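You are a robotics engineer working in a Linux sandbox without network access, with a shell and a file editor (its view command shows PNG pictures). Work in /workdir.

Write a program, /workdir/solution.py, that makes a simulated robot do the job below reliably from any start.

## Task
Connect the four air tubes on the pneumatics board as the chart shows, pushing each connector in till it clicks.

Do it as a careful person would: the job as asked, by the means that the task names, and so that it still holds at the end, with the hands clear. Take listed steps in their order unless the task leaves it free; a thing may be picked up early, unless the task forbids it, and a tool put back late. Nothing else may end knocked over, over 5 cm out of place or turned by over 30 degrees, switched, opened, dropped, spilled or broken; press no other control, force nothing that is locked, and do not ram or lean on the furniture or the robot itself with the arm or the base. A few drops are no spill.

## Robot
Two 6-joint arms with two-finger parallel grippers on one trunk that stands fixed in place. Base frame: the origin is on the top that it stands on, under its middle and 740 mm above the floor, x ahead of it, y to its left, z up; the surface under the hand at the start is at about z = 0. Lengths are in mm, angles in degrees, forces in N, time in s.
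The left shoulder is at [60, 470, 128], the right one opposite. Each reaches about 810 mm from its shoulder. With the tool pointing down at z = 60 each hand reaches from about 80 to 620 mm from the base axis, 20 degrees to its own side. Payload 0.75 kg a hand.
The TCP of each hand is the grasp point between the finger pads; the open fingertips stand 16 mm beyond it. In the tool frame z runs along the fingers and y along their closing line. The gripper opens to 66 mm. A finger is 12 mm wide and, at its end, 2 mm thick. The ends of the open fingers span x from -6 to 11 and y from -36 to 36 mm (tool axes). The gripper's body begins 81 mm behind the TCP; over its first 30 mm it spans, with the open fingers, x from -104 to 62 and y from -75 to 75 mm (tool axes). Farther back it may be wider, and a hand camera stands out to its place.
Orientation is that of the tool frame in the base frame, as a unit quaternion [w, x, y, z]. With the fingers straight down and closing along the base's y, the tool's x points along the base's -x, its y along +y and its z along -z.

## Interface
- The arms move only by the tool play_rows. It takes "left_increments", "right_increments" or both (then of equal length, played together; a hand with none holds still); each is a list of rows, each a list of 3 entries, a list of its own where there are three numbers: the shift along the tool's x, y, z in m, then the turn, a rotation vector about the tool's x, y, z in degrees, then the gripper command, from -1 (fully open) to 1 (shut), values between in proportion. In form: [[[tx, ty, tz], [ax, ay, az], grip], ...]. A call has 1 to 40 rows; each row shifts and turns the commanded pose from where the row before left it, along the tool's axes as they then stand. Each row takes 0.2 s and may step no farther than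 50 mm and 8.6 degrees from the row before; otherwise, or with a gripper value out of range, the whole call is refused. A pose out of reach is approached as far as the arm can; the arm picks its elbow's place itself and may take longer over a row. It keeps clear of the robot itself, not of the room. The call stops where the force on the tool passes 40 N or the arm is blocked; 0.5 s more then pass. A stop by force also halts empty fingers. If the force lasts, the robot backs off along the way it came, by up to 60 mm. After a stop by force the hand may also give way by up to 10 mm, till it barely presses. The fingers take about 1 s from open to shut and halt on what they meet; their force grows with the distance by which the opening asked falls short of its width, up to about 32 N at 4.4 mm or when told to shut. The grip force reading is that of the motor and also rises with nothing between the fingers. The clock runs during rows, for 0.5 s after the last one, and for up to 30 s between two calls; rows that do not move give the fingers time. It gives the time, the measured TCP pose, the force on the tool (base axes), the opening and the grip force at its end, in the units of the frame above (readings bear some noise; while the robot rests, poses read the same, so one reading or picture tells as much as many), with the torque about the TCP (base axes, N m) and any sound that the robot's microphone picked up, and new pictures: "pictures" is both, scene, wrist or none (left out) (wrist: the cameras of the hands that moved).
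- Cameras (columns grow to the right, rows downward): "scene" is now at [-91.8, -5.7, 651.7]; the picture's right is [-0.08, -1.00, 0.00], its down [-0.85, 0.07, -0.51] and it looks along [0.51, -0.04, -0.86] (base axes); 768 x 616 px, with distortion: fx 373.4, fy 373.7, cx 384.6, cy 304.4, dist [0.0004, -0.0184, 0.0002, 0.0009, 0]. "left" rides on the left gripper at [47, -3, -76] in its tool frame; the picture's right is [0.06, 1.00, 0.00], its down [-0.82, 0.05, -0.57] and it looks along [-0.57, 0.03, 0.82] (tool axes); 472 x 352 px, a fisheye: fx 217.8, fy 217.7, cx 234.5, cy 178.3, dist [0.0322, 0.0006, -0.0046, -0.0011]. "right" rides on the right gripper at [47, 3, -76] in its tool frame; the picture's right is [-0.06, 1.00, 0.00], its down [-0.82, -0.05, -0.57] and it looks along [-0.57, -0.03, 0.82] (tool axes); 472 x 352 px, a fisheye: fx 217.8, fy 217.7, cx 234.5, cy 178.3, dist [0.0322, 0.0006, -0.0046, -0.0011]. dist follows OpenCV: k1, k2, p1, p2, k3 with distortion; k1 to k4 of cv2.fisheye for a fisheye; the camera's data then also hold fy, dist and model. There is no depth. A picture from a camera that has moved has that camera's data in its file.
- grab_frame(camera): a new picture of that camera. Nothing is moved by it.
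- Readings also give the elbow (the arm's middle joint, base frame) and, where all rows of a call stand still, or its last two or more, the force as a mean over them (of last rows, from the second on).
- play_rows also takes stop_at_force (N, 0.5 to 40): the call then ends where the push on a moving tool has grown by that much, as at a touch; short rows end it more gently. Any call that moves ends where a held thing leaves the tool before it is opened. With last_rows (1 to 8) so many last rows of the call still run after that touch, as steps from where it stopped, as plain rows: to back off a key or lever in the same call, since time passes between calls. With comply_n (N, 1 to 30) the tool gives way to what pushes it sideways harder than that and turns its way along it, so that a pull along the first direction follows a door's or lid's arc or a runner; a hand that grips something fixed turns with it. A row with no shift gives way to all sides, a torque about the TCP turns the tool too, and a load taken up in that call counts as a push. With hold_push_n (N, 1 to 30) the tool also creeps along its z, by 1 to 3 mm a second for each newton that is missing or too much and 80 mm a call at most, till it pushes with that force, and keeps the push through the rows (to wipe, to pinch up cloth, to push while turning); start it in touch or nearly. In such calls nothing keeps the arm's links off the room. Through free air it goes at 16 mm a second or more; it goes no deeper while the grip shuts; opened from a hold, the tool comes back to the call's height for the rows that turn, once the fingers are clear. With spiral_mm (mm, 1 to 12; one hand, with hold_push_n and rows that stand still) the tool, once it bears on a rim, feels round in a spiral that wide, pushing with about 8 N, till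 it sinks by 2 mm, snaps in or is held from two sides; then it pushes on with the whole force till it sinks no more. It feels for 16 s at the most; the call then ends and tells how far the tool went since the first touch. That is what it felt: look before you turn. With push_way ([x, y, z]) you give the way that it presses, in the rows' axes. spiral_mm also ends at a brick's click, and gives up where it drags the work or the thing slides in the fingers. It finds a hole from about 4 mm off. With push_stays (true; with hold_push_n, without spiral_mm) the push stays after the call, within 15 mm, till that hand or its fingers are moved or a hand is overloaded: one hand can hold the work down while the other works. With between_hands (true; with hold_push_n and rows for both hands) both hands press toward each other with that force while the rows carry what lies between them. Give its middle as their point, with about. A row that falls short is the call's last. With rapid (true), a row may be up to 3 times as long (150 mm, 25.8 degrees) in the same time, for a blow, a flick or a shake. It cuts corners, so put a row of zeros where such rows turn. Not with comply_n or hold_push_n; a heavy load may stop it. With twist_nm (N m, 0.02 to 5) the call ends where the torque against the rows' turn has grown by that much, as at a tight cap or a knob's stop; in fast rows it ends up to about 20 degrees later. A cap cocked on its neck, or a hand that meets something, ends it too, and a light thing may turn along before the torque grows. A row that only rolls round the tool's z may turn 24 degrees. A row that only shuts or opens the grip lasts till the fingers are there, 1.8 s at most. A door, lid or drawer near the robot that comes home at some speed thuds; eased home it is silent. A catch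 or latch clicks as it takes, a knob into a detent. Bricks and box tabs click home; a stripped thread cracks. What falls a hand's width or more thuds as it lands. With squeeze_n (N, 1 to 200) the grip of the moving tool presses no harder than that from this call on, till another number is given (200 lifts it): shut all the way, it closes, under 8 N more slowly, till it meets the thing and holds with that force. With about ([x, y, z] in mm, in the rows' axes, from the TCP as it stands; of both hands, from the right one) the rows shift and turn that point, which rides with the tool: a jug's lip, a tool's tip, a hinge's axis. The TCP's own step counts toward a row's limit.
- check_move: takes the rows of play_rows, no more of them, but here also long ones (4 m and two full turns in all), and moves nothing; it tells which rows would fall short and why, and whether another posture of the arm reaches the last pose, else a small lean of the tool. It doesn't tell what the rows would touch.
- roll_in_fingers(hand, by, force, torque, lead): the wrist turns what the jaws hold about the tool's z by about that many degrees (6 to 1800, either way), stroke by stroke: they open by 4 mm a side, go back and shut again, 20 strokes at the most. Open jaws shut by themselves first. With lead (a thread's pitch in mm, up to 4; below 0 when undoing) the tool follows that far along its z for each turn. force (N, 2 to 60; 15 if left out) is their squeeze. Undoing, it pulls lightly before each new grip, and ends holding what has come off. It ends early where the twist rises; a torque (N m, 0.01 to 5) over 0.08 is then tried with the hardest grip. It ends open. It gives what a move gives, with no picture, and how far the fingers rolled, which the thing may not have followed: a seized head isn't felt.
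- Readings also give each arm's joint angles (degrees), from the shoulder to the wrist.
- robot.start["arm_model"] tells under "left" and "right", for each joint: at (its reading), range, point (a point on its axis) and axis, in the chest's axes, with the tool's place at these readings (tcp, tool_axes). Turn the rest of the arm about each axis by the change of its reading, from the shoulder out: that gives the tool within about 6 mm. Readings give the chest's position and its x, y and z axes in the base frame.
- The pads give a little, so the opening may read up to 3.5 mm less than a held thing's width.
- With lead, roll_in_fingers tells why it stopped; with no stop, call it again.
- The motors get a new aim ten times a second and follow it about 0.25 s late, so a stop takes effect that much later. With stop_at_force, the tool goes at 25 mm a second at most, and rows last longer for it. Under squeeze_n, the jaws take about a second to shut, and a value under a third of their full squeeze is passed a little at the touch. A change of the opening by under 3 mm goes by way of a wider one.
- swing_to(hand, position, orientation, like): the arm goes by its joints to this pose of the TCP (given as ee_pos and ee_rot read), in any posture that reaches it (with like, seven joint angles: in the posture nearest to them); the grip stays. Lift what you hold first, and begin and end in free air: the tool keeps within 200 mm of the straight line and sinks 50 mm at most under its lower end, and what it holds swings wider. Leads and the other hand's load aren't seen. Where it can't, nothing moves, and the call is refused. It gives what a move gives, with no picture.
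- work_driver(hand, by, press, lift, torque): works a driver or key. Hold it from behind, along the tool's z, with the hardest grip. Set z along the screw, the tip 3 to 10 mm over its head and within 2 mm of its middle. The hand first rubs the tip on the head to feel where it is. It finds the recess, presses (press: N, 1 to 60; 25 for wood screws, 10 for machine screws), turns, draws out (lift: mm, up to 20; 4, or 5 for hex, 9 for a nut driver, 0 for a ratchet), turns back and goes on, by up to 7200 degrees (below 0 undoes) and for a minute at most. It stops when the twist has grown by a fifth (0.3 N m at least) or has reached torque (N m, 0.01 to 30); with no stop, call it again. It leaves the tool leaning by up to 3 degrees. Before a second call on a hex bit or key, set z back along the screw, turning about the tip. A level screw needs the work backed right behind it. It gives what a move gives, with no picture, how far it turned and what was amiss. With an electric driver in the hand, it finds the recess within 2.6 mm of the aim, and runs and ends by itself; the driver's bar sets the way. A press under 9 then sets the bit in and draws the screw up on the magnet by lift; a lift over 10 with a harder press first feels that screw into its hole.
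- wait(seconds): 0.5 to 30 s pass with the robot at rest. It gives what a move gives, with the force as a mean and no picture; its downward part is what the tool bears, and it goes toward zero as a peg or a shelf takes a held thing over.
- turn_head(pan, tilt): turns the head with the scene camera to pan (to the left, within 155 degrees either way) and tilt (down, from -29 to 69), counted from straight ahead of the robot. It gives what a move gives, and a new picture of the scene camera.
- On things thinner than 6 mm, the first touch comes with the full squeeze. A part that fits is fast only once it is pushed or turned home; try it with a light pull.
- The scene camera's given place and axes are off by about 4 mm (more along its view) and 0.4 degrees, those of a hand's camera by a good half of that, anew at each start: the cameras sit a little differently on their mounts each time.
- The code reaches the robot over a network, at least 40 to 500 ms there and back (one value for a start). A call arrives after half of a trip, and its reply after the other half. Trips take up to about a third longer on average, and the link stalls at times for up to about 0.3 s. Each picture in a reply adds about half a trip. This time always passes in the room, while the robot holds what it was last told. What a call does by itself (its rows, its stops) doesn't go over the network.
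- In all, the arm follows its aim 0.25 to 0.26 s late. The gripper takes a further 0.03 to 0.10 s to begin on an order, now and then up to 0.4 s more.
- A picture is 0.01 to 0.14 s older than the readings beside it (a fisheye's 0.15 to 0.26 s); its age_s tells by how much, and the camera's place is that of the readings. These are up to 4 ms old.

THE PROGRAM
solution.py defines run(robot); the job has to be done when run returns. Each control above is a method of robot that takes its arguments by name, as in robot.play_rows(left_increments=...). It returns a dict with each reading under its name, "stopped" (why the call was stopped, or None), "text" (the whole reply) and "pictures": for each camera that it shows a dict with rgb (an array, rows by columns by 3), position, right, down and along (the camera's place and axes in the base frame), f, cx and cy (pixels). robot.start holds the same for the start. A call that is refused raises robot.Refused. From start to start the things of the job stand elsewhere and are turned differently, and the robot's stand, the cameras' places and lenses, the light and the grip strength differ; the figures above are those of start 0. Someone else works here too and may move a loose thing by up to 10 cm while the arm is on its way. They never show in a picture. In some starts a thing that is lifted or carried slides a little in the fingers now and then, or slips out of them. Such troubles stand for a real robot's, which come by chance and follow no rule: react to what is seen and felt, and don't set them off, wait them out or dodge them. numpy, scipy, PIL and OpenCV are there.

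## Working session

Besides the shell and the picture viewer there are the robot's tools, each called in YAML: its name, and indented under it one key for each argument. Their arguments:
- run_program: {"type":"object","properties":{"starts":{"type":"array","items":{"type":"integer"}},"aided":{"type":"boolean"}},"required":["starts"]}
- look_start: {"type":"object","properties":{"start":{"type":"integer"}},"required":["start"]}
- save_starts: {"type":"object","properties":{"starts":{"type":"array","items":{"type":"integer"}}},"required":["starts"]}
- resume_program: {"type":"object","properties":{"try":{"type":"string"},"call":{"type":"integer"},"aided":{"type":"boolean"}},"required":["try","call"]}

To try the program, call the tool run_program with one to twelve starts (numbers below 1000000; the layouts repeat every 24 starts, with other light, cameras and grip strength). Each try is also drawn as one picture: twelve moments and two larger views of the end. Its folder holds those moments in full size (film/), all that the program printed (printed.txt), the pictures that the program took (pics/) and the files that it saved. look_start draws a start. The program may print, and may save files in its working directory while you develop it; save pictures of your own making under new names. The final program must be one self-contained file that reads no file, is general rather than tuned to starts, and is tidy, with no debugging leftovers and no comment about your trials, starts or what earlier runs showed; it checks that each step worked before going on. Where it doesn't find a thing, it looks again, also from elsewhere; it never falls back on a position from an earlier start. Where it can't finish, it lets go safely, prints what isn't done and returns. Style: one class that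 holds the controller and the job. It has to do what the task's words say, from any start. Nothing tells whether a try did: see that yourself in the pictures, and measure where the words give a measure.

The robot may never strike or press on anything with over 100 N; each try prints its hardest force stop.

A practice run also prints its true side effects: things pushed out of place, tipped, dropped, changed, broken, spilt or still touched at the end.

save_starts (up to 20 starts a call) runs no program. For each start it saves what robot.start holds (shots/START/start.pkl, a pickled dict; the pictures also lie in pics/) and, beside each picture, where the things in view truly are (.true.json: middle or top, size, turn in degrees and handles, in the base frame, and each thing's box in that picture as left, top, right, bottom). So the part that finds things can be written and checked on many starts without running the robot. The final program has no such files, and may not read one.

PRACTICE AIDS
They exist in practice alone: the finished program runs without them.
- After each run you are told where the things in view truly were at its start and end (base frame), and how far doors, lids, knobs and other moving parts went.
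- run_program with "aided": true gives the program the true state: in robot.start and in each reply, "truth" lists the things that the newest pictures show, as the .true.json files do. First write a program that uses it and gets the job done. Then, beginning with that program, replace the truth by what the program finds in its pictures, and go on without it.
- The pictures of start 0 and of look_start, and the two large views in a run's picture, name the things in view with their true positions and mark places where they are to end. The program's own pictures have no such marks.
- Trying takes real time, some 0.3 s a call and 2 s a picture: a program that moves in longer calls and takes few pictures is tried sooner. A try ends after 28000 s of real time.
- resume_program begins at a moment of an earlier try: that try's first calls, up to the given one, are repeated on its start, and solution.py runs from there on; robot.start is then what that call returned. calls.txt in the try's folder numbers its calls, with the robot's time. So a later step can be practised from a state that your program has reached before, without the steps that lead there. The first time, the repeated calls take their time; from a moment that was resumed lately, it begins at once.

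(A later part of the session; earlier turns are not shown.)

```bash
cd /workdir && cat src/b_core.py
```

```text
class TubeJob:
    """The controller of both arms and the job that it does."""

    def __init__(self, robot):
        self.robot = robot
        self.reply = robot.start
        self.aim = {hand: self.read_pose(hand) for hand in HANDS}
        self.opening = {hand: FULL_OPENING for hand in HANDS}
        self.lag = {hand: np.zeros(6) for hand in HANDS}
        self.heading = {hand: np.zeros(6) for hand in HANDS}
        self.mount = {hand: self.given_mount(hand) for hand in HANDS}
        # What is not known exactly: x, y and yaw of the board, then for each arm the errors of
        # its six joint readings and the shift of its hand along the tool axes.
        self.state = np.zeros(21)
        self.spread = np.diag(np.array([6, 6, 0.6] + 2 * [1, 1, 1, 2.5, 2.5, 3.5, 7, 3, 4]) ** 2)
        self.calibrated = set()
        self.wiring = {}
        self.plugged = set()
        self.held = None
        self.troubles = []

    def note(self, text):
        print(f"[{self.reply['t']:6.1f} s] {text}")

    # ------------------------------------------------------------------ where the hands are

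    def read_pose(self, hand):
        w, x, y, z = self.reply[hand + "_ee_rot"]
        return np.array(self.reply[hand + "_ee_pos"], float), Rotation.from_quat([x, y, z, w]).as_matrix()

    def read_joints(self, hand):
        """The joint readings, refined so that they agree with the finer reading of the TCP."""
        joints = np.delete(np.array(self.reply[hand + "_joint angles"], float), 2)
        slope = derivative(lambda q: forward(hand, q)[0], joints)
        return joints + np.linalg.pinv(slope) @ (self.read_pose(hand)[0] - forward(hand, joints)[0])

    @staticmethod
    def arm_errors(hand, state):
        first = 3 + 9 * HANDS.index(hand)
        return state[first:first + 6], state[first + 6:first + 9]

    def true_pose(self, hand, joints, state):
        offsets, shift = self.arm_errors(hand, state)
        place, axes = forward(hand, joints + offsets)
        return place + axes @ shift, axes

    def pose(self, hand):
        """Where the TCP is believed to be."""
        return self.true_pose(hand, self.read_joints(hand), self.state)

    def joints_for(self, hand, place, axes):
        """The joint readings at which the TCP truly has this pose, or None."""
        offsets, shift = self.arm_errors(hand, self.state)
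        joints = inverse(hand, place - axes @ shift, axes)
        return None if joints is None else joints - offsets

    def on_board(self, point, state=None):
        """From the board's frame to the base frame."""
        x, y, yaw = (self.state if state is None else state)[:3]
        return np.array([x, y, 0.0]) + np.asarray(point, float) @ turn("z", yaw).T

    def from_board(self, point):
        """From the base frame to the board's frame."""
        return (point - self.on_board([0, 0, 0])) @ turn("z", self.state[2])

    def mouth(self, port):
        return self.on_board([0.0, PORTS[port], PORT_HEIGHT])

    # ------------------------------------------------------------------ moving

    def rows_to(self, hand, joints, step):
        """Rows that take the commanded pose straight to that of these joint angles."""
        (place, axes), (goal, goal_axes) = self.aim[hand], forward(hand, joints)
        rotation = Rotation.from_matrix(axes.T @ goal_axes).as_rotvec(degrees=True)
        count = int(max(np.linalg.norm(goal - place) / step, np.linalg.norm(rotation) / 7.0)) + 1
        self.aim[hand] = goal, goal_axes
        return [[((axes @ spin(rotation * k / count)).T @ (goal - place) / count / 1000.0).tolist(),
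                 (rotation / count).tolist(), self.grip(hand)] for k in range(count)]

    def grip(self, hand):
        return float(1.0 - 2.0 * self.opening[hand] / FULL_OPENING)

    def still(self, hand, count):
        return [[[0.0, 0.0, 0.0], [0.0, 0.0, 0.0], self.grip(hand)]] * count

    def play(self, hand, rows, pictures="none"):
        for first in range(0, len(rows), 40):
            wanted = pictures if first + 40 >= len(rows) else "none"
            self.reply = self.robot.play_rows(**{hand + "_increments": rows[first:first + 40]}, pictures=wanted)
            if self.reply["stopped"] or any("out of reach" in key for key in self.reply):
                self.aim[hand] = self.read_pose(hand)
                self.heading[hand] = np.zeros(6)
                raise Setback(f"the {hand} arm stopped: {self.reply['stopped'] or 'out of reach'}")

    def goal_joints(self, hand, place, axes, near):
        """As joints_for, with the wrist bent the way that is nearest to the given angles."""
        joints = self.joints_for(hand, place, axes)
        if joints is None:
            raise Setback(f"the {hand} arm cannot reach {np.round(place)}")
        offsets = self.arm_errors(hand, self.state)[0]
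        flipped = (joints + offsets) * [1, 1, 1, 1, -1, 1] + [0, 0, 0, 180, 0, 180] - offsets
        return near + min(wrap(joints - near), wrap(flipped - near), key=np.linalg.norm)

    def move(self, hand, *poses, step=30.0, pictures="none", free=True):
        """Goes through true poses, allowing for joint friction. Free moves also learn the sag."""
        rows, goal = [], self.read_joints(hand)
        for place, axes in poses:
            start, goal = goal, self.goal_joints(hand, place, axes, goal)
            self.heading[hand] = np.where(abs(goal - start) > 0.25, np.sign(goal - start), self.heading[hand])
            rows += self.rows_to(hand, goal + self.lag[hand] + self.heading[hand] * SLACK, step)
        self.play(hand, rows + self.still(hand, 2 if len(rows) > 2 else 0), pictures)
        if free:
            self.lag[hand] += 0.8 * np.clip(goal - self.read_joints(hand), -1.5, 1.5)

    def settle(self, hand, place, axes, within):
        for _ in range(4):
            if np.linalg.norm(self.pose(hand)[0] - place) < within:
                return
            self.move(hand, (place, axes), step=10.0)

    def set_opening(self, hand, opening):
        self.opening[hand] = opening
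        self.play(hand, self.still(hand, 2))

    def width(self, hand):
        return self.reply[hand + "_grip_width"]

    # ------------------------------------------------------------------ pictures

    def given_mount(self, hand):
        """Place and axes of a hand camera in the tool frame."""
        view = self.view_of(self.robot.start["pictures"][hand])
        place, axes = self.read_pose(hand)
        return axes.T @ (view["origin"] - place), axes.T @ view["axes"]

    @staticmethod
    def view_of(picture):
        left, _, right = np.linalg.svd(np.array([picture["right"], picture["down"], picture["along"]], float).T)
        return dict(picture, origin=np.array(picture["position"], float), axes=left @ right)

    def from_hand(self, hand, view, pose):
        """The view as it stands when the TCP has this pose."""
        return dict(view, origin=pose[0] + pose[1] @ self.mount[hand][0], axes=pose[1] @ self.mount[hand][1])

    def finger_outlines(self, hand, view):
        view = self.from_hand(hand, view, (np.zeros(3), np.eye(3)))
        return [project(view, (FINGER + [0.0, self.width(hand) / 2, 0.0]) * [1, side, 1]) for side in (-1, 1)]

    def picture(self, camera):
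        if camera not in (self.reply.get("pictures") or {}):
            self.reply = dict(self.reply, pictures=self.robot.grab_frame(camera=camera)["pictures"])
        return self.reply["pictures"][camera]

    def look(self, camera):
        """A view with its colours balanced on the table, a map for each colour and one of what is usable."""
        view = self.view_of(self.picture(camera))
        rgb = view["rgb"].astype(np.float32)
        usable = np.ones(rgb.shape[:2], np.float32)
        if camera in HANDS:
            view = self.from_hand(camera, view, self.pose(camera))
            rows, columns = np.indices(usable.shape)
            usable[np.hypot(columns - view["cx"], rows - view["cy"]) > 1.04 * view["f"]] = 0.0
            for outline in self.finger_outlines(camera, view):
                cv2.fillPoly(usable, [np.round(outline).astype(np.int32)], 0.0)
        edge = self.state[0] - 15.0 if self.state[0] else 350.0
        table = lattice(np.zeros(3), [1, 0, 0], np.arange(150.0, edge, 6.0), [0, 1, 0], np.arange(-450.0, 120.0, 6.0))
        shades = sample(view, rgb, table)[sample(view, usable, table) > 0.99]
        shades = shades if len(shades) > 20 else rgb[:60, 150:320].reshape(-1, 3)
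        rgb *= (np.array([100.0, 125.0, 115.0]) / np.maximum(np.median(shades, axis=0), 1.0)).astype(np.float32)
        red, green, blue = cv2.split(rgb)
        total = red + green + blue + 60.0
        view.update(rgb=rgb, usable=usable,
                    blue=ramp((2 * blue - red - green) / total, 0.25, 0.55),
                    red=ramp((2 * red - green - blue) / total, 0.1, 0.5),
                    yellow=ramp((red + green - 2 * blue) / total, 0.1, 0.45))
        view["yellow"] *= ramp(green / (red + 1.0), 0.5, 0.7)
        view["red"] *= 1.0 - ramp(green / (red + 1.0), 0.55, 0.75)
        level = np.maximum(2 * green - (red + blue) / 2, rgb.max(axis=2) - 10.0)     # shadows stay green
        size = 45 if camera in HANDS else 13
        ground = cv2.morphologyEx(level, cv2.MORPH_CLOSE, cv2.getStructuringElement(cv2.MORPH_ELLIPSE, (size, size)))
        view["black"] = ramp((np.minimum(ground, 135.0) - level) / np.clip(ground - 35.0, 30.0, 100.0), 0.4, 0.75)
        view["black"] *= (1.0 - view["blue"]) * (1.0 - view["red"])
        return view

    # ------------------------------------------------------------------ the board and the chart

    def find_board(self, view):
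        """Matches the row of blue port rings; true if it was found."""
        xs, ys = np.arange(280.0, 580.0), np.arange(-640.0, 230.0)
        blue = sample(view, view["blue"], lattice(PORT_HEIGHT * UP, [1, 0, 0], xs, [0, 1, 0], ys))
        spots = np.clip(cv2.GaussianBlur(blue, (0, 0), 4) - cv2.GaussianBlur(blue, (0, 0), 9), 0.0, 0.2)
        best = (0.0,)
        for yaw in np.arange(-12.0, 12.1, 0.5):
            shifts = np.outer(list(PORTS.values()), turn("z", yaw)[:2, 1])
            score = sum(cv2.warpAffine(spots, np.float32([[1, 0, -dy], [0, 1, -dx]]), spots.shape[::-1])
                        for dx, dy in shifts)
            score = cv2.GaussianBlur(score, (0, 0), 2)
            row, column = np.unravel_index(score.argmax(), score.shape)
            best = max(best, (score[row, column], xs[row], ys[column], yaw))
        if best[0] > 0.95:
            self.state[:3] = best[1:]
        return best[0] > 0.95

    def read_chart(self, view):
        """Reads the colours of the eight lines that hang from the chart's ports; true if it could."""
        up = turn("z", self.state[2]) @ turn("y", CHART_LEAN)[:, 2]
        points = lattice(self.on_board([CHART_FOOT, 0, 0]), up, np.arange(60.0, 280.0),
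                         turn("z", self.state[2])[:, 1], np.arange(120.0, -600.0, -1.0))
        light = sample(view, view["rgb"], points).min(axis=2)
        paper = cv2.morphologyEx(light, cv2.MORPH_CLOSE, np.ones((1, 19)))
        lines = cv2.erode(1.0 - light / (paper + 1.0), np.ones((11, 1))) * (paper > 80.0) > 0.35
        maps = np.stack([sample(view, view[colour], points) for colour in COLOURS[:3]] + [0.0 * light + 0.25])
        readings = []
        for row, ink in enumerate(lines):
            runs = [run for run, in ndimage.find_objects(ndimage.label(ink)[0])]
            names = [COLOURS[maps[:, row, run].mean(axis=1).argmax()] for run in runs]
            readings += [tuple(names[k:k + 8]) for k in range(len(runs) - 7)
                         if sorted(names[k:k + 8]) == sorted(2 * COLOURS) and runs[k + 7].start - runs[k].start < 400]
        best = max(set(readings), key=readings.count, default=None)
        if readings.count(best) >= 5:
            self.wiring = dict(zip(PORTS, best))
        return bool(self.wiring)

    # ------------------------------------------------------------------ calibrating an arm

    def learn_mount(self, hand, views):
        """Shifts a hand camera so that the fingertips lie where its pictures show them."""
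        light = np.max([view["rgb"].max(axis=2) for view in views], axis=0)
        fingers = ramp(light, 110.0, 65.0).astype(np.float32)
        seen = []
        for outline in self.finger_outlines(hand, views[0]):
            corner = np.round(outline[0]).astype(int) - [25, 12]
            shape = np.zeros((60, 50), np.uint8)
            cv2.fillPoly(shape, [np.round((outline - corner) * 16).astype(np.int32)], 255, cv2.LINE_AA, 4)
            window = fingers[corner[1] - 16:corner[1] + 76, corner[0] - 16:corner[0] + 66]
            misfit = cv2.matchTemplate(window, shape.astype(np.float32) / 255.0, cv2.TM_SQDIFF)
            weights = np.exp(np.maximum((misfit.min() - misfit) / 8.0, -30.0))
            seen.append(outline[0] + np.array(ndimage.center_of_mass(weights))[::-1] - 16.0)
        place, axes = self.mount[hand]

        def residual(shift):
            self.mount[hand] = place + shift, axes
            tips = [outline[0] for outline in self.finger_outlines(hand, views[0])]
            return np.concatenate([np.ravel(tips) - np.ravel(seen), shift / 2.0])

        residual(least_squares(residual, np.zeros(3)).x)

    @staticmethod
    def ring_spots(view):
        """Middle and radius of each compact blue spot that is wholly in view."""
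        clear = cv2.erode(view["usable"], np.ones((7, 7)), borderValue=0.0)
        spots = []
        for contour in cv2.findContours(np.uint8(view["blue"] > 0.5), cv2.RETR_EXTERNAL, cv2.CHAIN_APPROX_NONE)[0]:
            moments = cv2.moments(cv2.convexHull(contour))
            radius = cv2.minEnclosingCircle(contour)[1] + 0.5
            if moments["m00"] > max(12.0, 0.9 * radius ** 2) and clear[contour[:, 0, 1], contour[:, 0, 0]].all():
                spots.append([moments["m10"] / moments["m00"], moments["m01"] / moments["m00"], radius])
        return np.reshape(spots, (-1, 3))

    def sight_rail(self, hand, view, joints):
        """Improves the state from the free port rings in a hand camera's view (a Kalman update)."""
        rings = np.array([[RING_DEPTH / 2, y, PORT_HEIGHT] for port, y in PORTS.items() if port not in self.plugged])
        spots = self.ring_spots(view)
        if len(rings) < 2 or len(spots) < 2:
            return 0

        def predict(state):         # the last six entries: how this one pose strays from the model
            place, axes = self.true_pose(hand, joints, state)
            pose = place + state[21:24], spin(state[24:]) @ axes
            return project(self.from_hand(hand, view, pose), self.on_board(rings, state))

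        prior = np.concatenate([self.state, np.zeros(6)])
        spread = np.diag(np.array([0.0] * 21 + [1.3] * 3 + [0.3] * 3) ** 2)
        spread[:21, :21] = self.spread
        sizes = view["f"] * RING_RADIUS / np.linalg.norm(self.on_board(rings) - view["origin"], axis=1)
        pairs = [(ring, spot) for ring, size in enumerate(sizes) for spot in range(len(spots))
                 if 0.7 * size < spots[spot, 2] < 1.35 * size + 1.0]
        expected, slope = predict(prior), derivative(predict, prior)

        def update(matches, about, expected, slope):
            rows = np.concatenate([slope[ring] for ring, _ in matches])
            misses = np.concatenate([spots[spot, :2] - expected[ring] for ring, spot in matches])
            gain = spread @ rows.T @ np.linalg.inv(rows @ spread @ rows.T + np.eye(len(rows)))
            return prior + gain @ (misses + rows @ (about - prior)), spread - gain @ rows @ spread

        def evidence(pair, state, spread):
            ring, spot = pair
            miss = spots[spot, :2] - expected[ring] - slope[ring] @ (state - prior)
            scatter = slope[ring] @ spread @ slope[ring].T + 4.0 * np.eye(2)
            return 9.0 - 0.5 * (miss @ np.linalg.solve(scatter, miss) + np.log(np.linalg.det(scatter)))

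        best = (0.0, [])
        for pair in pairs:
            matches, total, gained = [], 0.0, evidence(pair, prior, spread)
            while gained > (0.0 if matches else -4.0):
                matches, total = matches + [pair], total + gained
                state, narrowed = update(matches, prior, expected, slope)
                gained, pair = max([(evidence(other, state, narrowed), other) for other in pairs
                                    if all(other[0] != ring and other[1] != spot for ring, spot in matches)],
                                   default=(0.0, None))
            best = max(best, (total, matches))
        matches = best[1]
        if len(matches) < (2 if hand in self.calibrated else 3):
            return 0
        state = prior
        for _ in range(3):
            state, narrowed = update(matches, state, predict(state), derivative(predict, state))
        self.state, self.spread = state[:21], narrowed[:21, :21]
        return len(matches)

    # ------------------------------------------------------------------ seeing connectors

    @staticmethod
    def pixels_round(view, outline, margin):
        """Usable pixels near an outline."""
        low = np.maximum(outline.min(axis=0) - margin, 0).astype(int)
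        high = np.minimum(outline.max(axis=0) + margin + 1, view["usable"].shape[::-1]).astype(int)
        rows, columns = np.nonzero(view["usable"][low[1]:max(high[1], 0), low[0]:max(high[0], 0)])
        pixels = np.stack([columns, rows], axis=1) + low
        return pixels[depth_inside(pixels, outline) > -margin]

    @staticmethod
    def body_shape(view, pixels, centre, axis, blur):
        """How much of each pixel shows a connector's coloured body."""
        shape = ramp(depth_inside(pixels, cylinder(view, centre, axis, BODY)), -blur, blur)
        if axis @ (centre - view["origin"]) > 0:
            shape *= ramp(depth_inside(pixels, cylinder(view, centre, axis, COLLAR)), blur, -blur)
        return shape

    def fit_lying(self, view, colour, x, y, yaw):
        """Fits a connector that lies on the table; gives it with a score up to 1, or None."""
        def placed(guess):
            return np.array([guess[0], guess[1], BODY[2]]), turn("z", guess[2])[:, 0]

        guess = np.array([x, y, yaw], float)
        scale = view["f"] / np.linalg.norm(placed(guess)[0] - view["origin"])
        for blur in (max(2.5 * scale, 1.5), 1.2):
            centre, axis = placed(guess)
            pixels = self.pixels_round(view, cylinder(view, centre, axis, BODY), blur + 3.0 * scale)
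            if len(pixels) < 30:
                return None
            pixels = pixels[::1 + len(pixels) // 1500]
            seen = view[colour][pixels[:, 1], pixels[:, 0]]
            foreign = np.max([view[other][pixels[:, 1], pixels[:, 0]] for other in COLOURS if other != colour], axis=0)
            weight = 1.0 - foreign * (1.0 - seen)
            own = ramp(depth_inside(pixels, cylinder(view, centre, axis, BODY)), -1.0, 1.0)
            for part in (TUBE, STEM) if colour == "black" else (TUBE,):
                weight *= 1.0 - (1.0 - own) * ramp(depth_inside(pixels, cylinder(view, centre, axis, part)), -2.0, 0.0)
            guess = least_squares(lambda g: weight * (self.body_shape(view, pixels, *placed(g), blur) - seen),
                                  guess, x_scale=[1, 1, 5], diff_step=1e-4, max_nfev=12, xtol=1e-4).x
        centre, axis = placed(guess)
        shape = self.body_shape(view, pixels, centre, axis, blur)
        inside, outside = weight * (shape > 0.8), weight * (shape < 0.05)
        if inside.sum() < 0.35 * (shape > 0.8).sum() + 3.0 or not outside.any():
            return None
        return dict(colour=colour, centre=centre, yaw=wrap(guess[2]), covered=1.0 - inside.sum() / (shape > 0.8).sum(),
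                    score=np.average(seen, weights=inside) - np.average(seen, weights=outside))

    def tube_behind(self, view, colour, centre, yaw):
        """How plainly a tube leaves this connector on the side opposite to yaw."""
        axes = turn("z", yaw)
        points = lattice(centre - 1.0 * UP, -axes[:, 0], np.arange(19.0, 42.0, 2.0), axes[:, 1], np.arange(-4.0, 4.1))
        on_table = self.from_board(points)[..., 0] < -8.0
        return float((sample(view, view[colour] * view["usable"], points) * on_table).max(axis=1).mean())

    def work_area(self, points, colour):
        """Whether points lie on the open table in front of the rail, off the tape and the robot's feet."""
        board = self.from_board(points)
        inside = (board[..., 0] < -7.0) & (board[..., 1] < (TAPE - 12.0 if colour == "yellow" else TAPE + 40.0))
        for foot, radius in [(np.zeros(3), 100.0)] + [(shoulder, 125.0) for shoulder in SHOULDERS.values()]:
            inside &= np.linalg.norm((points - foot)[..., :2], axis=-1) > radius
        return inside

    def find_connectors(self, view, colour, near=None):
        """The loose connectors of a colour in a view, the plainest first; all over the table or near a point."""
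        if near is None:
            xs, ys = np.arange(70.0, self.state[0] + 20.0, 2.0), np.arange(-620.0, 260.0, 2.0)
        else:
            xs, ys = np.arange(-60.0, 61.0, 2.0) + near[0], np.arange(-60.0, 61.0, 2.0) + near[1]
        points = lattice(BODY[2] * UP, [1, 0, 0], xs, [0, 1, 0], ys)
        paint = sample(view, view[colour] * view["usable"], points)
        blobs = cv2.GaussianBlur(paint, (0, 0), 2.0)
        peaks = (blobs == ndimage.maximum_filter(blobs, 9)) & (blobs > 0.45)
        peaks &= cv2.blur(paint, (25, 25)) < 0.45
        found = []
        for point in points[peaks & self.work_area(points, colour)]:
            if any(np.linalg.norm(point - other["centre"]) < 11.0 for other in found):
                continue
            yaws = np.arange(0.0, 360.0, 15.0)
            yaw = max(yaws, key=lambda yaw: self.lies_along(view, colour, point, yaw))
            connector = self.fit_lying(view, colour, point[0], point[1], yaw)
            if connector is None or not self.work_area(connector["centre"], colour):
                continue
            tubes = [self.tube_behind(view, colour, connector["centre"], connector["yaw"] + flip) for flip in (0, 180)]
            if tubes[1] > tubes[0]:
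                connector = self.fit_lying(view, colour, *connector["centre"][:2], connector["yaw"] + 180.0) or connector
            connector["score"] -= 0.3 * min(tubes) + max(0.0, 0.3 - max(tubes))
            if connector["score"] > 0.5 and all(np.linalg.norm(connector["centre"] - other["centre"]) > 10.0
                                                for other in found):
                found.append(connector)
        return sorted(found, key=lambda connector: -connector["score"])

    @staticmethod
    def lies_along(view, colour, point, yaw):
        """A rough score for a connector at this point with this heading."""
        axes = turn("z", yaw)
        paint = sample(view, view[colour], lattice(point, axes[:, 0], np.arange(-30.0, 11.0, 4.0),
                                                   axes[:, 1], np.array([-10.0, -4.0, 0.0, 4.0, 10.0])))
        return paint[5:, 1:4].mean() - paint[5:, ::4].mean() + 0.3 * paint[:3, 2].mean()
```

View /workdir/start0/pics/000_scene.png

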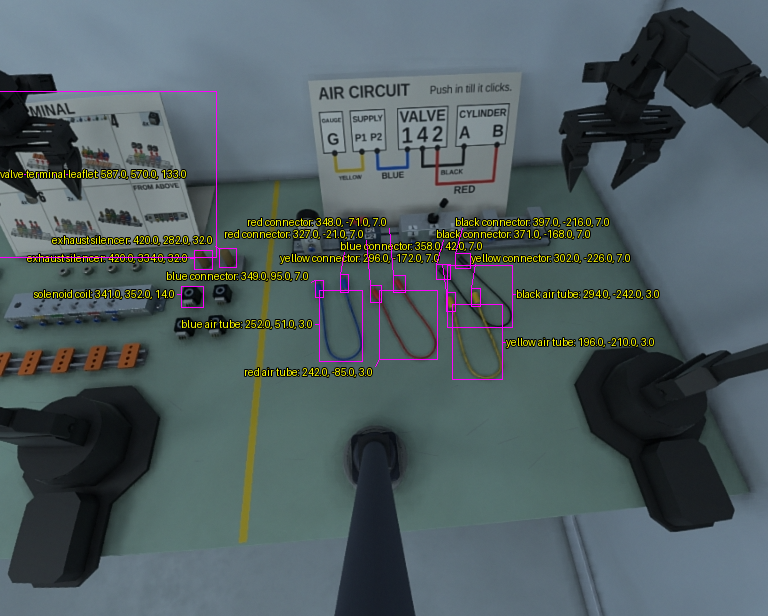

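```bash
cd /workdir && cat dev/e9.py; cat dev/t3.py; cat dev/show.py dev/mont.py; ls runs/009_start0 runs/009_start0/pics | head -80
```

```text
def run(robot):
    b=B(robot); h='right'
    try:
        R=ori(1,32); b.cmd[h]=(np.array([372,-195.3,54.7]),R); b.grip[h]=1
        off=np.array([24.3,-5.1,-11.3]); port=np.array([401,-200,42.])
        R0=b.pose(h)[1]
        for dy,dz in [(1.5,0),(-1.5,0),(0,1.5),(0,-1.5),(2.5,0),(-2.5,0),(0,2.5),(0,-2.5),(2,2),(-2,-2),(3.3,0),(0,3.3)]:
            g=port+[0,dy,dz]-off
            b.go(h,g+[-16,0,0],R0,still=0,pictures='none',tag='back')
            b.go(h,g+[-6,0,0],R0,still=0,step=4,pictures='none',tag='fwd')
            qc=ik(h,*b.cmd[h]); tr=[]
            for k in range(12):
                pm,Rm=b.pose(h); qm=ik(h,pm,Rm)
                qt=ik(h,np.array([pm[0]+1.8,g[1],g[2]]),R0)
                qc=qc+(qt-qm)*0.8
                r=b.go(h,*fk(h,qc),still=0,pictures='none',tag='push')
                pm=b.pose(h)[0]; tr.append((pm+off-port).round(1).tolist()+[round(b.cmd[h][0][0]-pm[0],1)])
                if pm[0]-g[0]>3 or b.cmd[h][0][0]-pm[0]>9: break
            r=b.go(h,*fk(h,qc),still=0,pictures='wrist',tag='pic')
            print('TRIAL',dy,dz,tr,b.conn('red',port),file=b.out)
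            b.go(h,b.pose(h)[0]+[-8,0,0],R0,still=0,pictures='none',tag='out')
    finally: b.save()
import sys; sys.path.insert(0,'dev')
from t1 import *
for s in (0,1,10):
    L=pickle.load(open(f'runs/006_start{s}/log.pkl','rb')); r=Rob(); r.start=L[0][2]; T=r.start['truth']
    j=TubeJob(r); v=j.look('scene'); j.find_board(v); print('board',j.state[:3])
    for h in ('right','left'):
        Rs=[x[2] for x in L if x[0]==h]; n=len(Rs); pick=[int(n*f) for f in ((0.3,0.55,0.1,0.85) if h=='right' else (0.3,0.6,0.9))]
        vs=[];qs=[]
        for k in pick: j.reply=Rs[k]; vs.append(j.look(h)); qs.append(j.read_joints(h))
        m0=j.mount[h][0].copy(); j.learn_mount(h,vs); t0=time.time()
        ns=[j.sight_rail(h,v,q) for v,q in zip(vs,qs)]; j.calibrated.add(h)
        print(s,h,'mount',j.mount[h][0]-m0,ns,'%.1f s'%(time.time()-t0),j.state[:3],*j.arm_errors(h,j.state))
        for rnd in range(2):
            E=[];ns=[]
            for rr in Rs:
                j.reply=rr; v=j.look(h)
                for c in COLOURS:
                    for x,y in truth(T,c):
                        uv=project(v,x)[0]
                        if np.linalg.norm(x-v['origin'])<200 and 130<uv[0]<340 and 35<uv[1]<135:
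                            F=j.find_connectors(v,c,x); F=[f for f in F if np.linalg.norm(f['centre']-x)<25]
                            if not F: print('  miss',c,uv); continue
                            f=F[0]; E.append([*(f['centre']-x)[:2],wrap(f['yaw']-y),f['score']])
                if rnd==0: ns.append(j.sight_rail(h,v,j.read_joints(h)))
            E=np.array(E); print('   ',len(E),'mean',E.mean(0),'sd',E.std(0),'min score',E[:,3].min().round(2),ns)
        print('    end',j.state[:3],*j.arm_errors(h,j.state))
import sys; sys.path.insert(0,'dev')
from mont import *
import glob
run=sys.argv[1]; cols=int(sys.argv[2]); sc=float(sys.argv[3]); kind=sys.argv[4]
fs=sorted(glob.glob(f'runs/{run}*/pics/*_{kind}*.png'))
fs=[f for f in fs if '/000_' not in f]
if len(sys.argv)>5: fs=eval('fs[%s]'%sys.argv[5]) if ':' in sys.argv[5] else [fs[int(i)] for i in sys.argv[5].split(',')]
crop=eval(sys.argv[6]) if len(sys.argv)>6 else None
mont(fs,'v/m.png',cols,sc,crop)
print(len(fs))
import sys, cv2, numpy as np
def mont(files,out,cols=3,scale=1.0,crop=None,labels=None):
    ims=[]
    for i,f in enumerate(files):
        im=cv2.imread(f) if isinstance(f,str) else np.ascontiguousarray(f[...,::-1])
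        if crop: im=im[crop[1]:crop[3],crop[0]:crop[2]]
        im=cv2.resize(im,None,fx=scale,fy=scale,interpolation=cv2.INTER_CUBIC if scale>=1 else cv2.INTER_AREA)
        lab=labels[i] if labels else (f.split('/')[-1][:-4] if isinstance(f,str) else str(i))
        cv2.putText(im,lab,(3,14),0,0.5,(0,255,255),1); ims.append(im)
    h=max(i.shape[0] for i in ims); w=max(i.shape[1] for i in ims); rows=-(-len(ims)//cols)
    W=np.zeros((rows*h,cols*w,3),np.uint8)
    for k,im in enumerate(ims): W[k//cols*h:k//cols*h+im.shape[0],k%cols*w:k%cols*w+im.shape[1]]=im
    cv2.imwrite(out,W)
if __name__=='__main__':
    run=sys.argv[1]; cols=int(sys.argv[2]); sc=float(sys.argv[3])
    import glob
    fs=[]
    for a in sys.argv[4:]:
        n,c=a.split(':') if ':' in a else (a,'[lr]')
        fs+=sorted(glob.glob(f'runs/{run}*/pics/{int(n):03d}_{c}*.png'))
    mont(fs,'v/m.png',cols,sc)
runs/009_start0:
calls.txt
film
film.png
log.pkl
out.txt
pics
printed.txt
solution.py

runs/009_start0/pics:
129_right.json
129_right.png
130_right.json
130_right.png
131_right.json
131_right.png
132_right.json
132_right.png
133_right.json
133_right.png
134_right.json
134_right.png
136_right.json
136_right.png
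137_right.json
137_right.png
138_right.json
138_right.png
139_right.json
139_right.png
140_right.json
140_right.png
141_right.json
141_right.png
142_right.json
142_right.png
144_right.json
144_right.png
145_right.json
145_right.png
146_right.json
146_right.png
147_right.json
147_right.png
148_right.json
148_right.png
149_right.json
149_right.png
150_right.json
150_right.png
152_right.json
152_right.png
153_right.json
153_right.png
154_right.json
154_right.png
```

```bash
cd /workdir && python dev/show.py 009 4 2 r 0,3,6,9,12,15,18,21 "(140,50,330,230)"; cat runs/009_start0/out.txt | head -50; cat dev/base.py; cat dev/t1.py
```

```text
8
1 ts[ 394. -202.   43.] t 110.7 cmd [ 374.  -191.8   54.2] err [-2.3 -2.1 -0.8] rot [0.2 0.1 0.1] F [-5.1, -6.5, 1.0] w 11.5 32.0 
2 push(array([ 396., -199.,   42.]), -90.0, 92)[0. 0. 0.] t 111.7 cmd [ 375.2 -191.8   54.2] err [-2.  -1.3 -0.6] rot [ 0.1 -0.  -0.1] F [-5.8, -6.3, 0.0] w 11.5 32.3 
3 push(array([ 397., -198.,   43.]), -90.0, 92)[1.5 0.8 0.2] t 112.7 cmd [ 376.4 -192.5   54. ] err [-3.  -0.8 -0.8] rot [ 0.1 -0.  -0.2] F [-6.2, -6.2, 0.5] w 11.5 32.1 
4 push(array([ 397., -198.,   42.]), -90.0, 92)[ 1.7  0.6 -0.2] t 113.6 cmd [ 377.6 -192.9   54.2] err [-2.5 -0.9 -0.9] rot [ 0.1 -0.  -0.2] F [-5.3, -3.9, 1.9] w 11.5 32.5 
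5 push(array([ 399., -199.,   42.]), -90.0, 92)[ 3.4  0.1 -0.1] t 114.6 cmd [ 378.8 -193.    54.3] err [-2.4 -1.8 -0.7] rot [ 0.2 -0.1 -0.3] F [-6.3, -5.8, 0.5] w 11.5 31.8 
6 push(array([ 400., -200.,   43.]), -90.0, 92)[ 4.7 -0.9  0.2] t 115.5 cmd [ 380.  -192.3   54.1] err [-2.5 -1.2 -1. ] rot [ 0.2 -0.2 -0.4] F [-7.0, -5.7, 0.4] w 11.5 31.6 
7 push(array([ 401., -199.,   42.]), -90.0, 92)[ 5.8  0.4 -0.3] t 116.5 cmd [ 381.2 -192.6   54.4] err [-2.3 -1.7 -1.5] rot [0.2 0.1 0. ] F [-5.8, -6.1, 0.0] w 11.5 32.0 
8 push(array([ 402., -199.,   41.]), -90.0, 92)[ 7.2 -0.4 -0.5] t 117.4 cmd [ 382.4 -192.3   54.8] err [-2.5 -2.3 -2.2] rot [ 0.1  0.3 -0.1] F [-6.5, -7.4, 0.8] w 11.5 32.3 
9 push(array([ 403., -200.,   42.]), -90.0, 92)[ 8.2 -0.7 -0.8] t 118.4 cmd [ 383.6 -191.8   55.4] err [-3.5 -2.8 -2.6] rot [ 0.   0.6 -0.2] F [-7.6, -8.1, -1.3] w 11.5 31.9 
10 push(array([ 404., -200.,   42.]), -90.0, 91)[ 8.4 -0.7 -0.6] t 119.3 cmd [ 384.8 -191.2   55.9] err [-3.9 -3.5 -3.2] rot [-0.1  0.6 -0.4] F [-7.3, -9.1, 1.0] w 11.5 32.1 
11 push(array([ 405., -200.,   42.]), -91.0, 92)[ 9.2 -0.8 -0.7] t 120.3 cmd [ 386.  -190.6   56.5] err [-4.7 -4.1 -3.8] rot [-0.3  0.8 -0.5] F [-7.2, -6.5, 0.9] w 11.5 32.0 
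12 push(array([ 405., -200.,   42.]), -91.0, 92)[ 9.6 -0.8 -0.7] t 121.2 cmd [ 387.2 -190.    57. ] err [-5.4 -4.6 -4.3] rot [-0.4  0.9 -0.7] F [-11.2, -11.0, 0.4] w 11.5 32.0 
13 push(array([ 405., -200.,   42.]), -91.0, 92)[10.1 -0.7 -0.7] t 122.2 cmd [ 388.4 -189.4   57.6] err [-4.6 -5.  -4.7] rot [-0.2  0.8 -0.8] F [-8.1, -7.1, 0.6] w 11.5 32.1 
14 push(array([ 407., -200.,   42.]), -91.0, 92)[12.1 -0.5 -0.5] t 123.2 cmd [ 389.6 -189.1   58. ] err [-5.2 -5.8 -5.2] rot [-0.3  0.8 -0.5] F [-8.8, -9.6, -1.4] w 11.5 31.5 
15 push(array([ 408., -200.,   42.]), -90.0, 92)[12.7 -1.  -0.6] t 124.2 cmd [ 390.8 -188.3   58.5] err [-6.1 -6.5 -5.7] rot [-0.3  1.  -0.6] F [-11.3, -11.1, -0.7] w 11.5 32.2 
16 push(array([ 408., -200.,   42.]), -90.0, 92)[13.  -0.9 -0.6] t 125.1 cmd [ 392.  -187.6   59. ] err [-6.3 -6.9 -6.1] rot [-0.5  1.  -0.8] F [-11.3, -10.6, 0.8] w 11.5 32.2 
17 push(array([ 409., -200.,   42.]), -91.0, 92)[14.  -0.6 -0.5] t 126.1 cmd [ 393.2 -187.1   59.4] err [-7.2 -7.4 -6.5] rot [-0.8  1.  -0.9] F [-12.8, -11.8, 0.8] w 11.5 31.9 
18 push(array([ 410., -200.,   42.]), -91.0, 92)[14.3 -0.6 -0.5] t 127.0 cmd [ 394.5 -186.7   59.9] err [-8.3 -7.7 -7. ] rot [-1.   1.  -1.1] F [-14.4, -11.4, 3.7] w 11.5 32.4 
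19 push(array([ 410., -200.,   41.]), -91.0, 92)[14.5 -0.5 -0.5] t 128.0 cmd [ 395.7 -186.3   60.3] err [-8.7 -8.2 -7.7] rot [-1.   1.3 -1.1] F [-14.1, -11.0, 2.7] w 11.5 32.1 
20 push(array([ 410., -200.,   41.]), -91.0, 92)[15.3 -0.6 -0.8] t 128.9 cmd [ 396.9 -185.8   61. ] err [-9.4 -8.6 -8.3] rot [-0.9  1.6 -1.5] F [-13.0, -7.9, 3.6] w 11.5 32.0 
21 push(array([ 411., -200.,   41.]), -91.0, 92)[15.8 -0.5 -0.7] t 129.9 cmd [ 398.  -185.5   61.6] err [-10.3  -8.7  -8.9] rot [-0.7  1.8 -1.7] F [-16.4, -13.2, 3.8] w 11.5 32.2 
22 push(array([ 411., -200.,   41.]), -91.0, 92)[16.  -0.3 -0.7] t 130.8 cmd [ 399.2 -185.2   62.2] err [-10.5  -9.2  -9.6] rot [-0.9  1.9 -1.7] F [-17.3, -13.1, 1.7] w 11.5 32.1 
23 push(array([ 412., -200.,   41.]), -91.0, 92)[17.  -0.5 -0.8] t 131.8 cmd [ 400.4 -184.9   62.8] err [-9.3 -9.4 -9.9] rot [-1.1  1.9 -1.5] F [-16.6, -14.1, 0.4] w 11.5 32.3 [('heard', 'snap')]
(array([ 414., -200.,   42.]), -91.0, 92)
import numpy as np, pickle, time
from scipy.spatial.transform import Rotation as Rot
def quat2R(q): return Rot.from_quat([q[1],q[2],q[3],q[0]]).as_matrix()
DOWN=np.diag([-1.,1,-1])
def ori(yaw=0,tilt=0,roll=0):
    return Rot.from_euler('ZYX',[yaw,-tilt,roll],degrees=True).as_matrix()@DOWN
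class B:
    def __init__(s,robot):
        s.robot=robot; s.out=open('out.txt','w',buffering=1); s.last=robot.start; s.log=[('start',None,robot.start)]
        s.cmd={h:s.pose(h) for h in('left','right')}; s.grip={'left':-1,'right':-1}
    def pose(s,h): return np.array(s.last[h+'_ee_pos'],float),quat2R(s.last[h+'_ee_rot'])
    def rows(s,h,p,R,grip,step=30,turn=7):
        p0,R0=s.cmd[h]; p=np.array(p,float)
        rv=Rot.from_matrix(R0.T@R).as_rotvec(degrees=True)
        n=int(max(1,np.ceil(np.linalg.norm(p-p0)/step),np.ceil(np.linalg.norm(rv)/turn)))
        out=[];Rk=R0
        for k in range(n):
            out.append([(Rk.T@(p-p0)/n/1000).tolist(),(rv/n).tolist(),grip]); Rk=Rk@Rot.from_rotvec(rv/n,degrees=True).as_matrix()
        return out
    def go(s,h,p,R,grip=None,step=30,still=2,tag='',**kw):
        if grip is None: grip=s.grip[h]
        s.grip[h]=grip
        rows=s.rows(h,p,R,grip,step)+[[[0,0,0],[0,0,0],grip]]*still
        r=s.robot.play_rows(**{h+'_increments':rows},**kw)
        s.cmd[h]=(np.array(p,float),R); s.rec(tag,r,h); return r
    def rec(s,tag,r,h='right'):
        s.last=r; s.log.append((tag,dict(s.cmd),r))
        p,R=s.pose(h); pc,Rc=s.cmd[h]
        print(len(s.log)-1,tag,'t',r['t'],'cmd',pc.round(1),'err',(p-pc).round(1),'rot',Rot.from_matrix(R@Rc.T).as_rotvec(degrees=True).round(1),'F',r[h+'_wrist_force'],'w',r[h+'_grip_width'],r[h+'_gripper_force'],[(k,r[k]) for k in r if not k.startswith(('left_','right_','chest','head','right joints','left joints','hardest','stops so')) and k not in('t','text','truth','pictures','stopped')] or '',file=s.out)
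    def save(s): pickle.dump(s.log,open('log.pkl','wb'))
    def settle(s,h,p,R,tol=0.7,n=6,tag='set'):
        qd=ik(h,p,R)
        for k in range(n):
            pm,Rm=s.pose(h)
            if np.linalg.norm(pm-p)<tol: break
            qc=ik(h,*s.cmd[h])+(qd-ik(h,pm,Rm))*(1 if k else 1)
            s.go(h,*fk(h,qc),still=0,pictures='none',tag=tag+str((pm-p).round(1)))
    def conn(s,colour,near):
        T=[t for t in s.last['truth'] if t['name']==colour+' connector']
        t=min(T,key=lambda t:np.linalg.norm(np.array(t['centre'])-near)); return np.array(t['centre']),t['yaw'],t['tilt']
    def tservo(s,h,colour,goal,n=6,tol=0.9):
        for k in range(n):
            c=s.conn(colour,goal)[0]; e=goal-c
            if abs(e).max()<tol: break
            s.go(h,s.cmd[h][0]+e,s.cmd[h][1],still=0,pictures='wrist',tag='ts'+str(c))
import sys,pickle,json,glob,time,numpy as np
src=open('src/a_head.py').read()+open('src/b_core.py').read(); exec(src)
np.set_printoptions(suppress=True,linewidth=200,precision=2)
class Rob: pass
def truth(T,colour,flip=True):
    out=[]; T=T['things'] if isinstance(T,dict) else T
    for t in T:
        if t['name']==colour+' connector':
            t=dict(t); t['yaw']=t['yaw']-180 if flip and abs(wrap(t['yaw']+90))>120 else t['yaw']; a=turn('z',t['yaw']+90)[:,0]; out.append((np.array(t['centre'])-4*a,t['yaw']+90))
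    return out
if __name__=='__main__':
  E=[]
  for s in range(24):
    r=Rob(); r.start=pickle.load(open(f'shots/{s}/start.pkl','rb')); j=TubeJob(r); t0=time.time()
    v=j.look('scene'); ok=j.find_board(v); t1=time.time(); ch=j.read_chart(v); t2=time.time()
    T=json.load(open(glob.glob(f'shots/{s}/pics/*scene.true.json')[0])); o=''
    for c in COLOURS:
        F=j.find_connectors(v,c); o+=' | '+c[:3]
        for f in F:
            d,tc,ty=min((np.linalg.norm((f['centre']-x)[:2]),tuple(x),y) for x,y in truth(T,c))
            o+=' %.2f'%f['score']+('(%d,%d)'%(d,wrap(f['yaw']-ty)) if d>19 or abs(wrap(f['yaw']-ty))>8 else '')
            if d<19: E.append([*(f['centre']-tc)[:2],wrap(f['yaw']-ty)])
    print(s,ok,''.join(c[:3:2] for c in j.wiring.values()),'%.1f %.1f %.1f'%(t1-t0,t2-t1,time.time()-t2),o)
  E=np.array(E); print(len(E),E.mean(0),E.std(0),abs(E).max(0))
```

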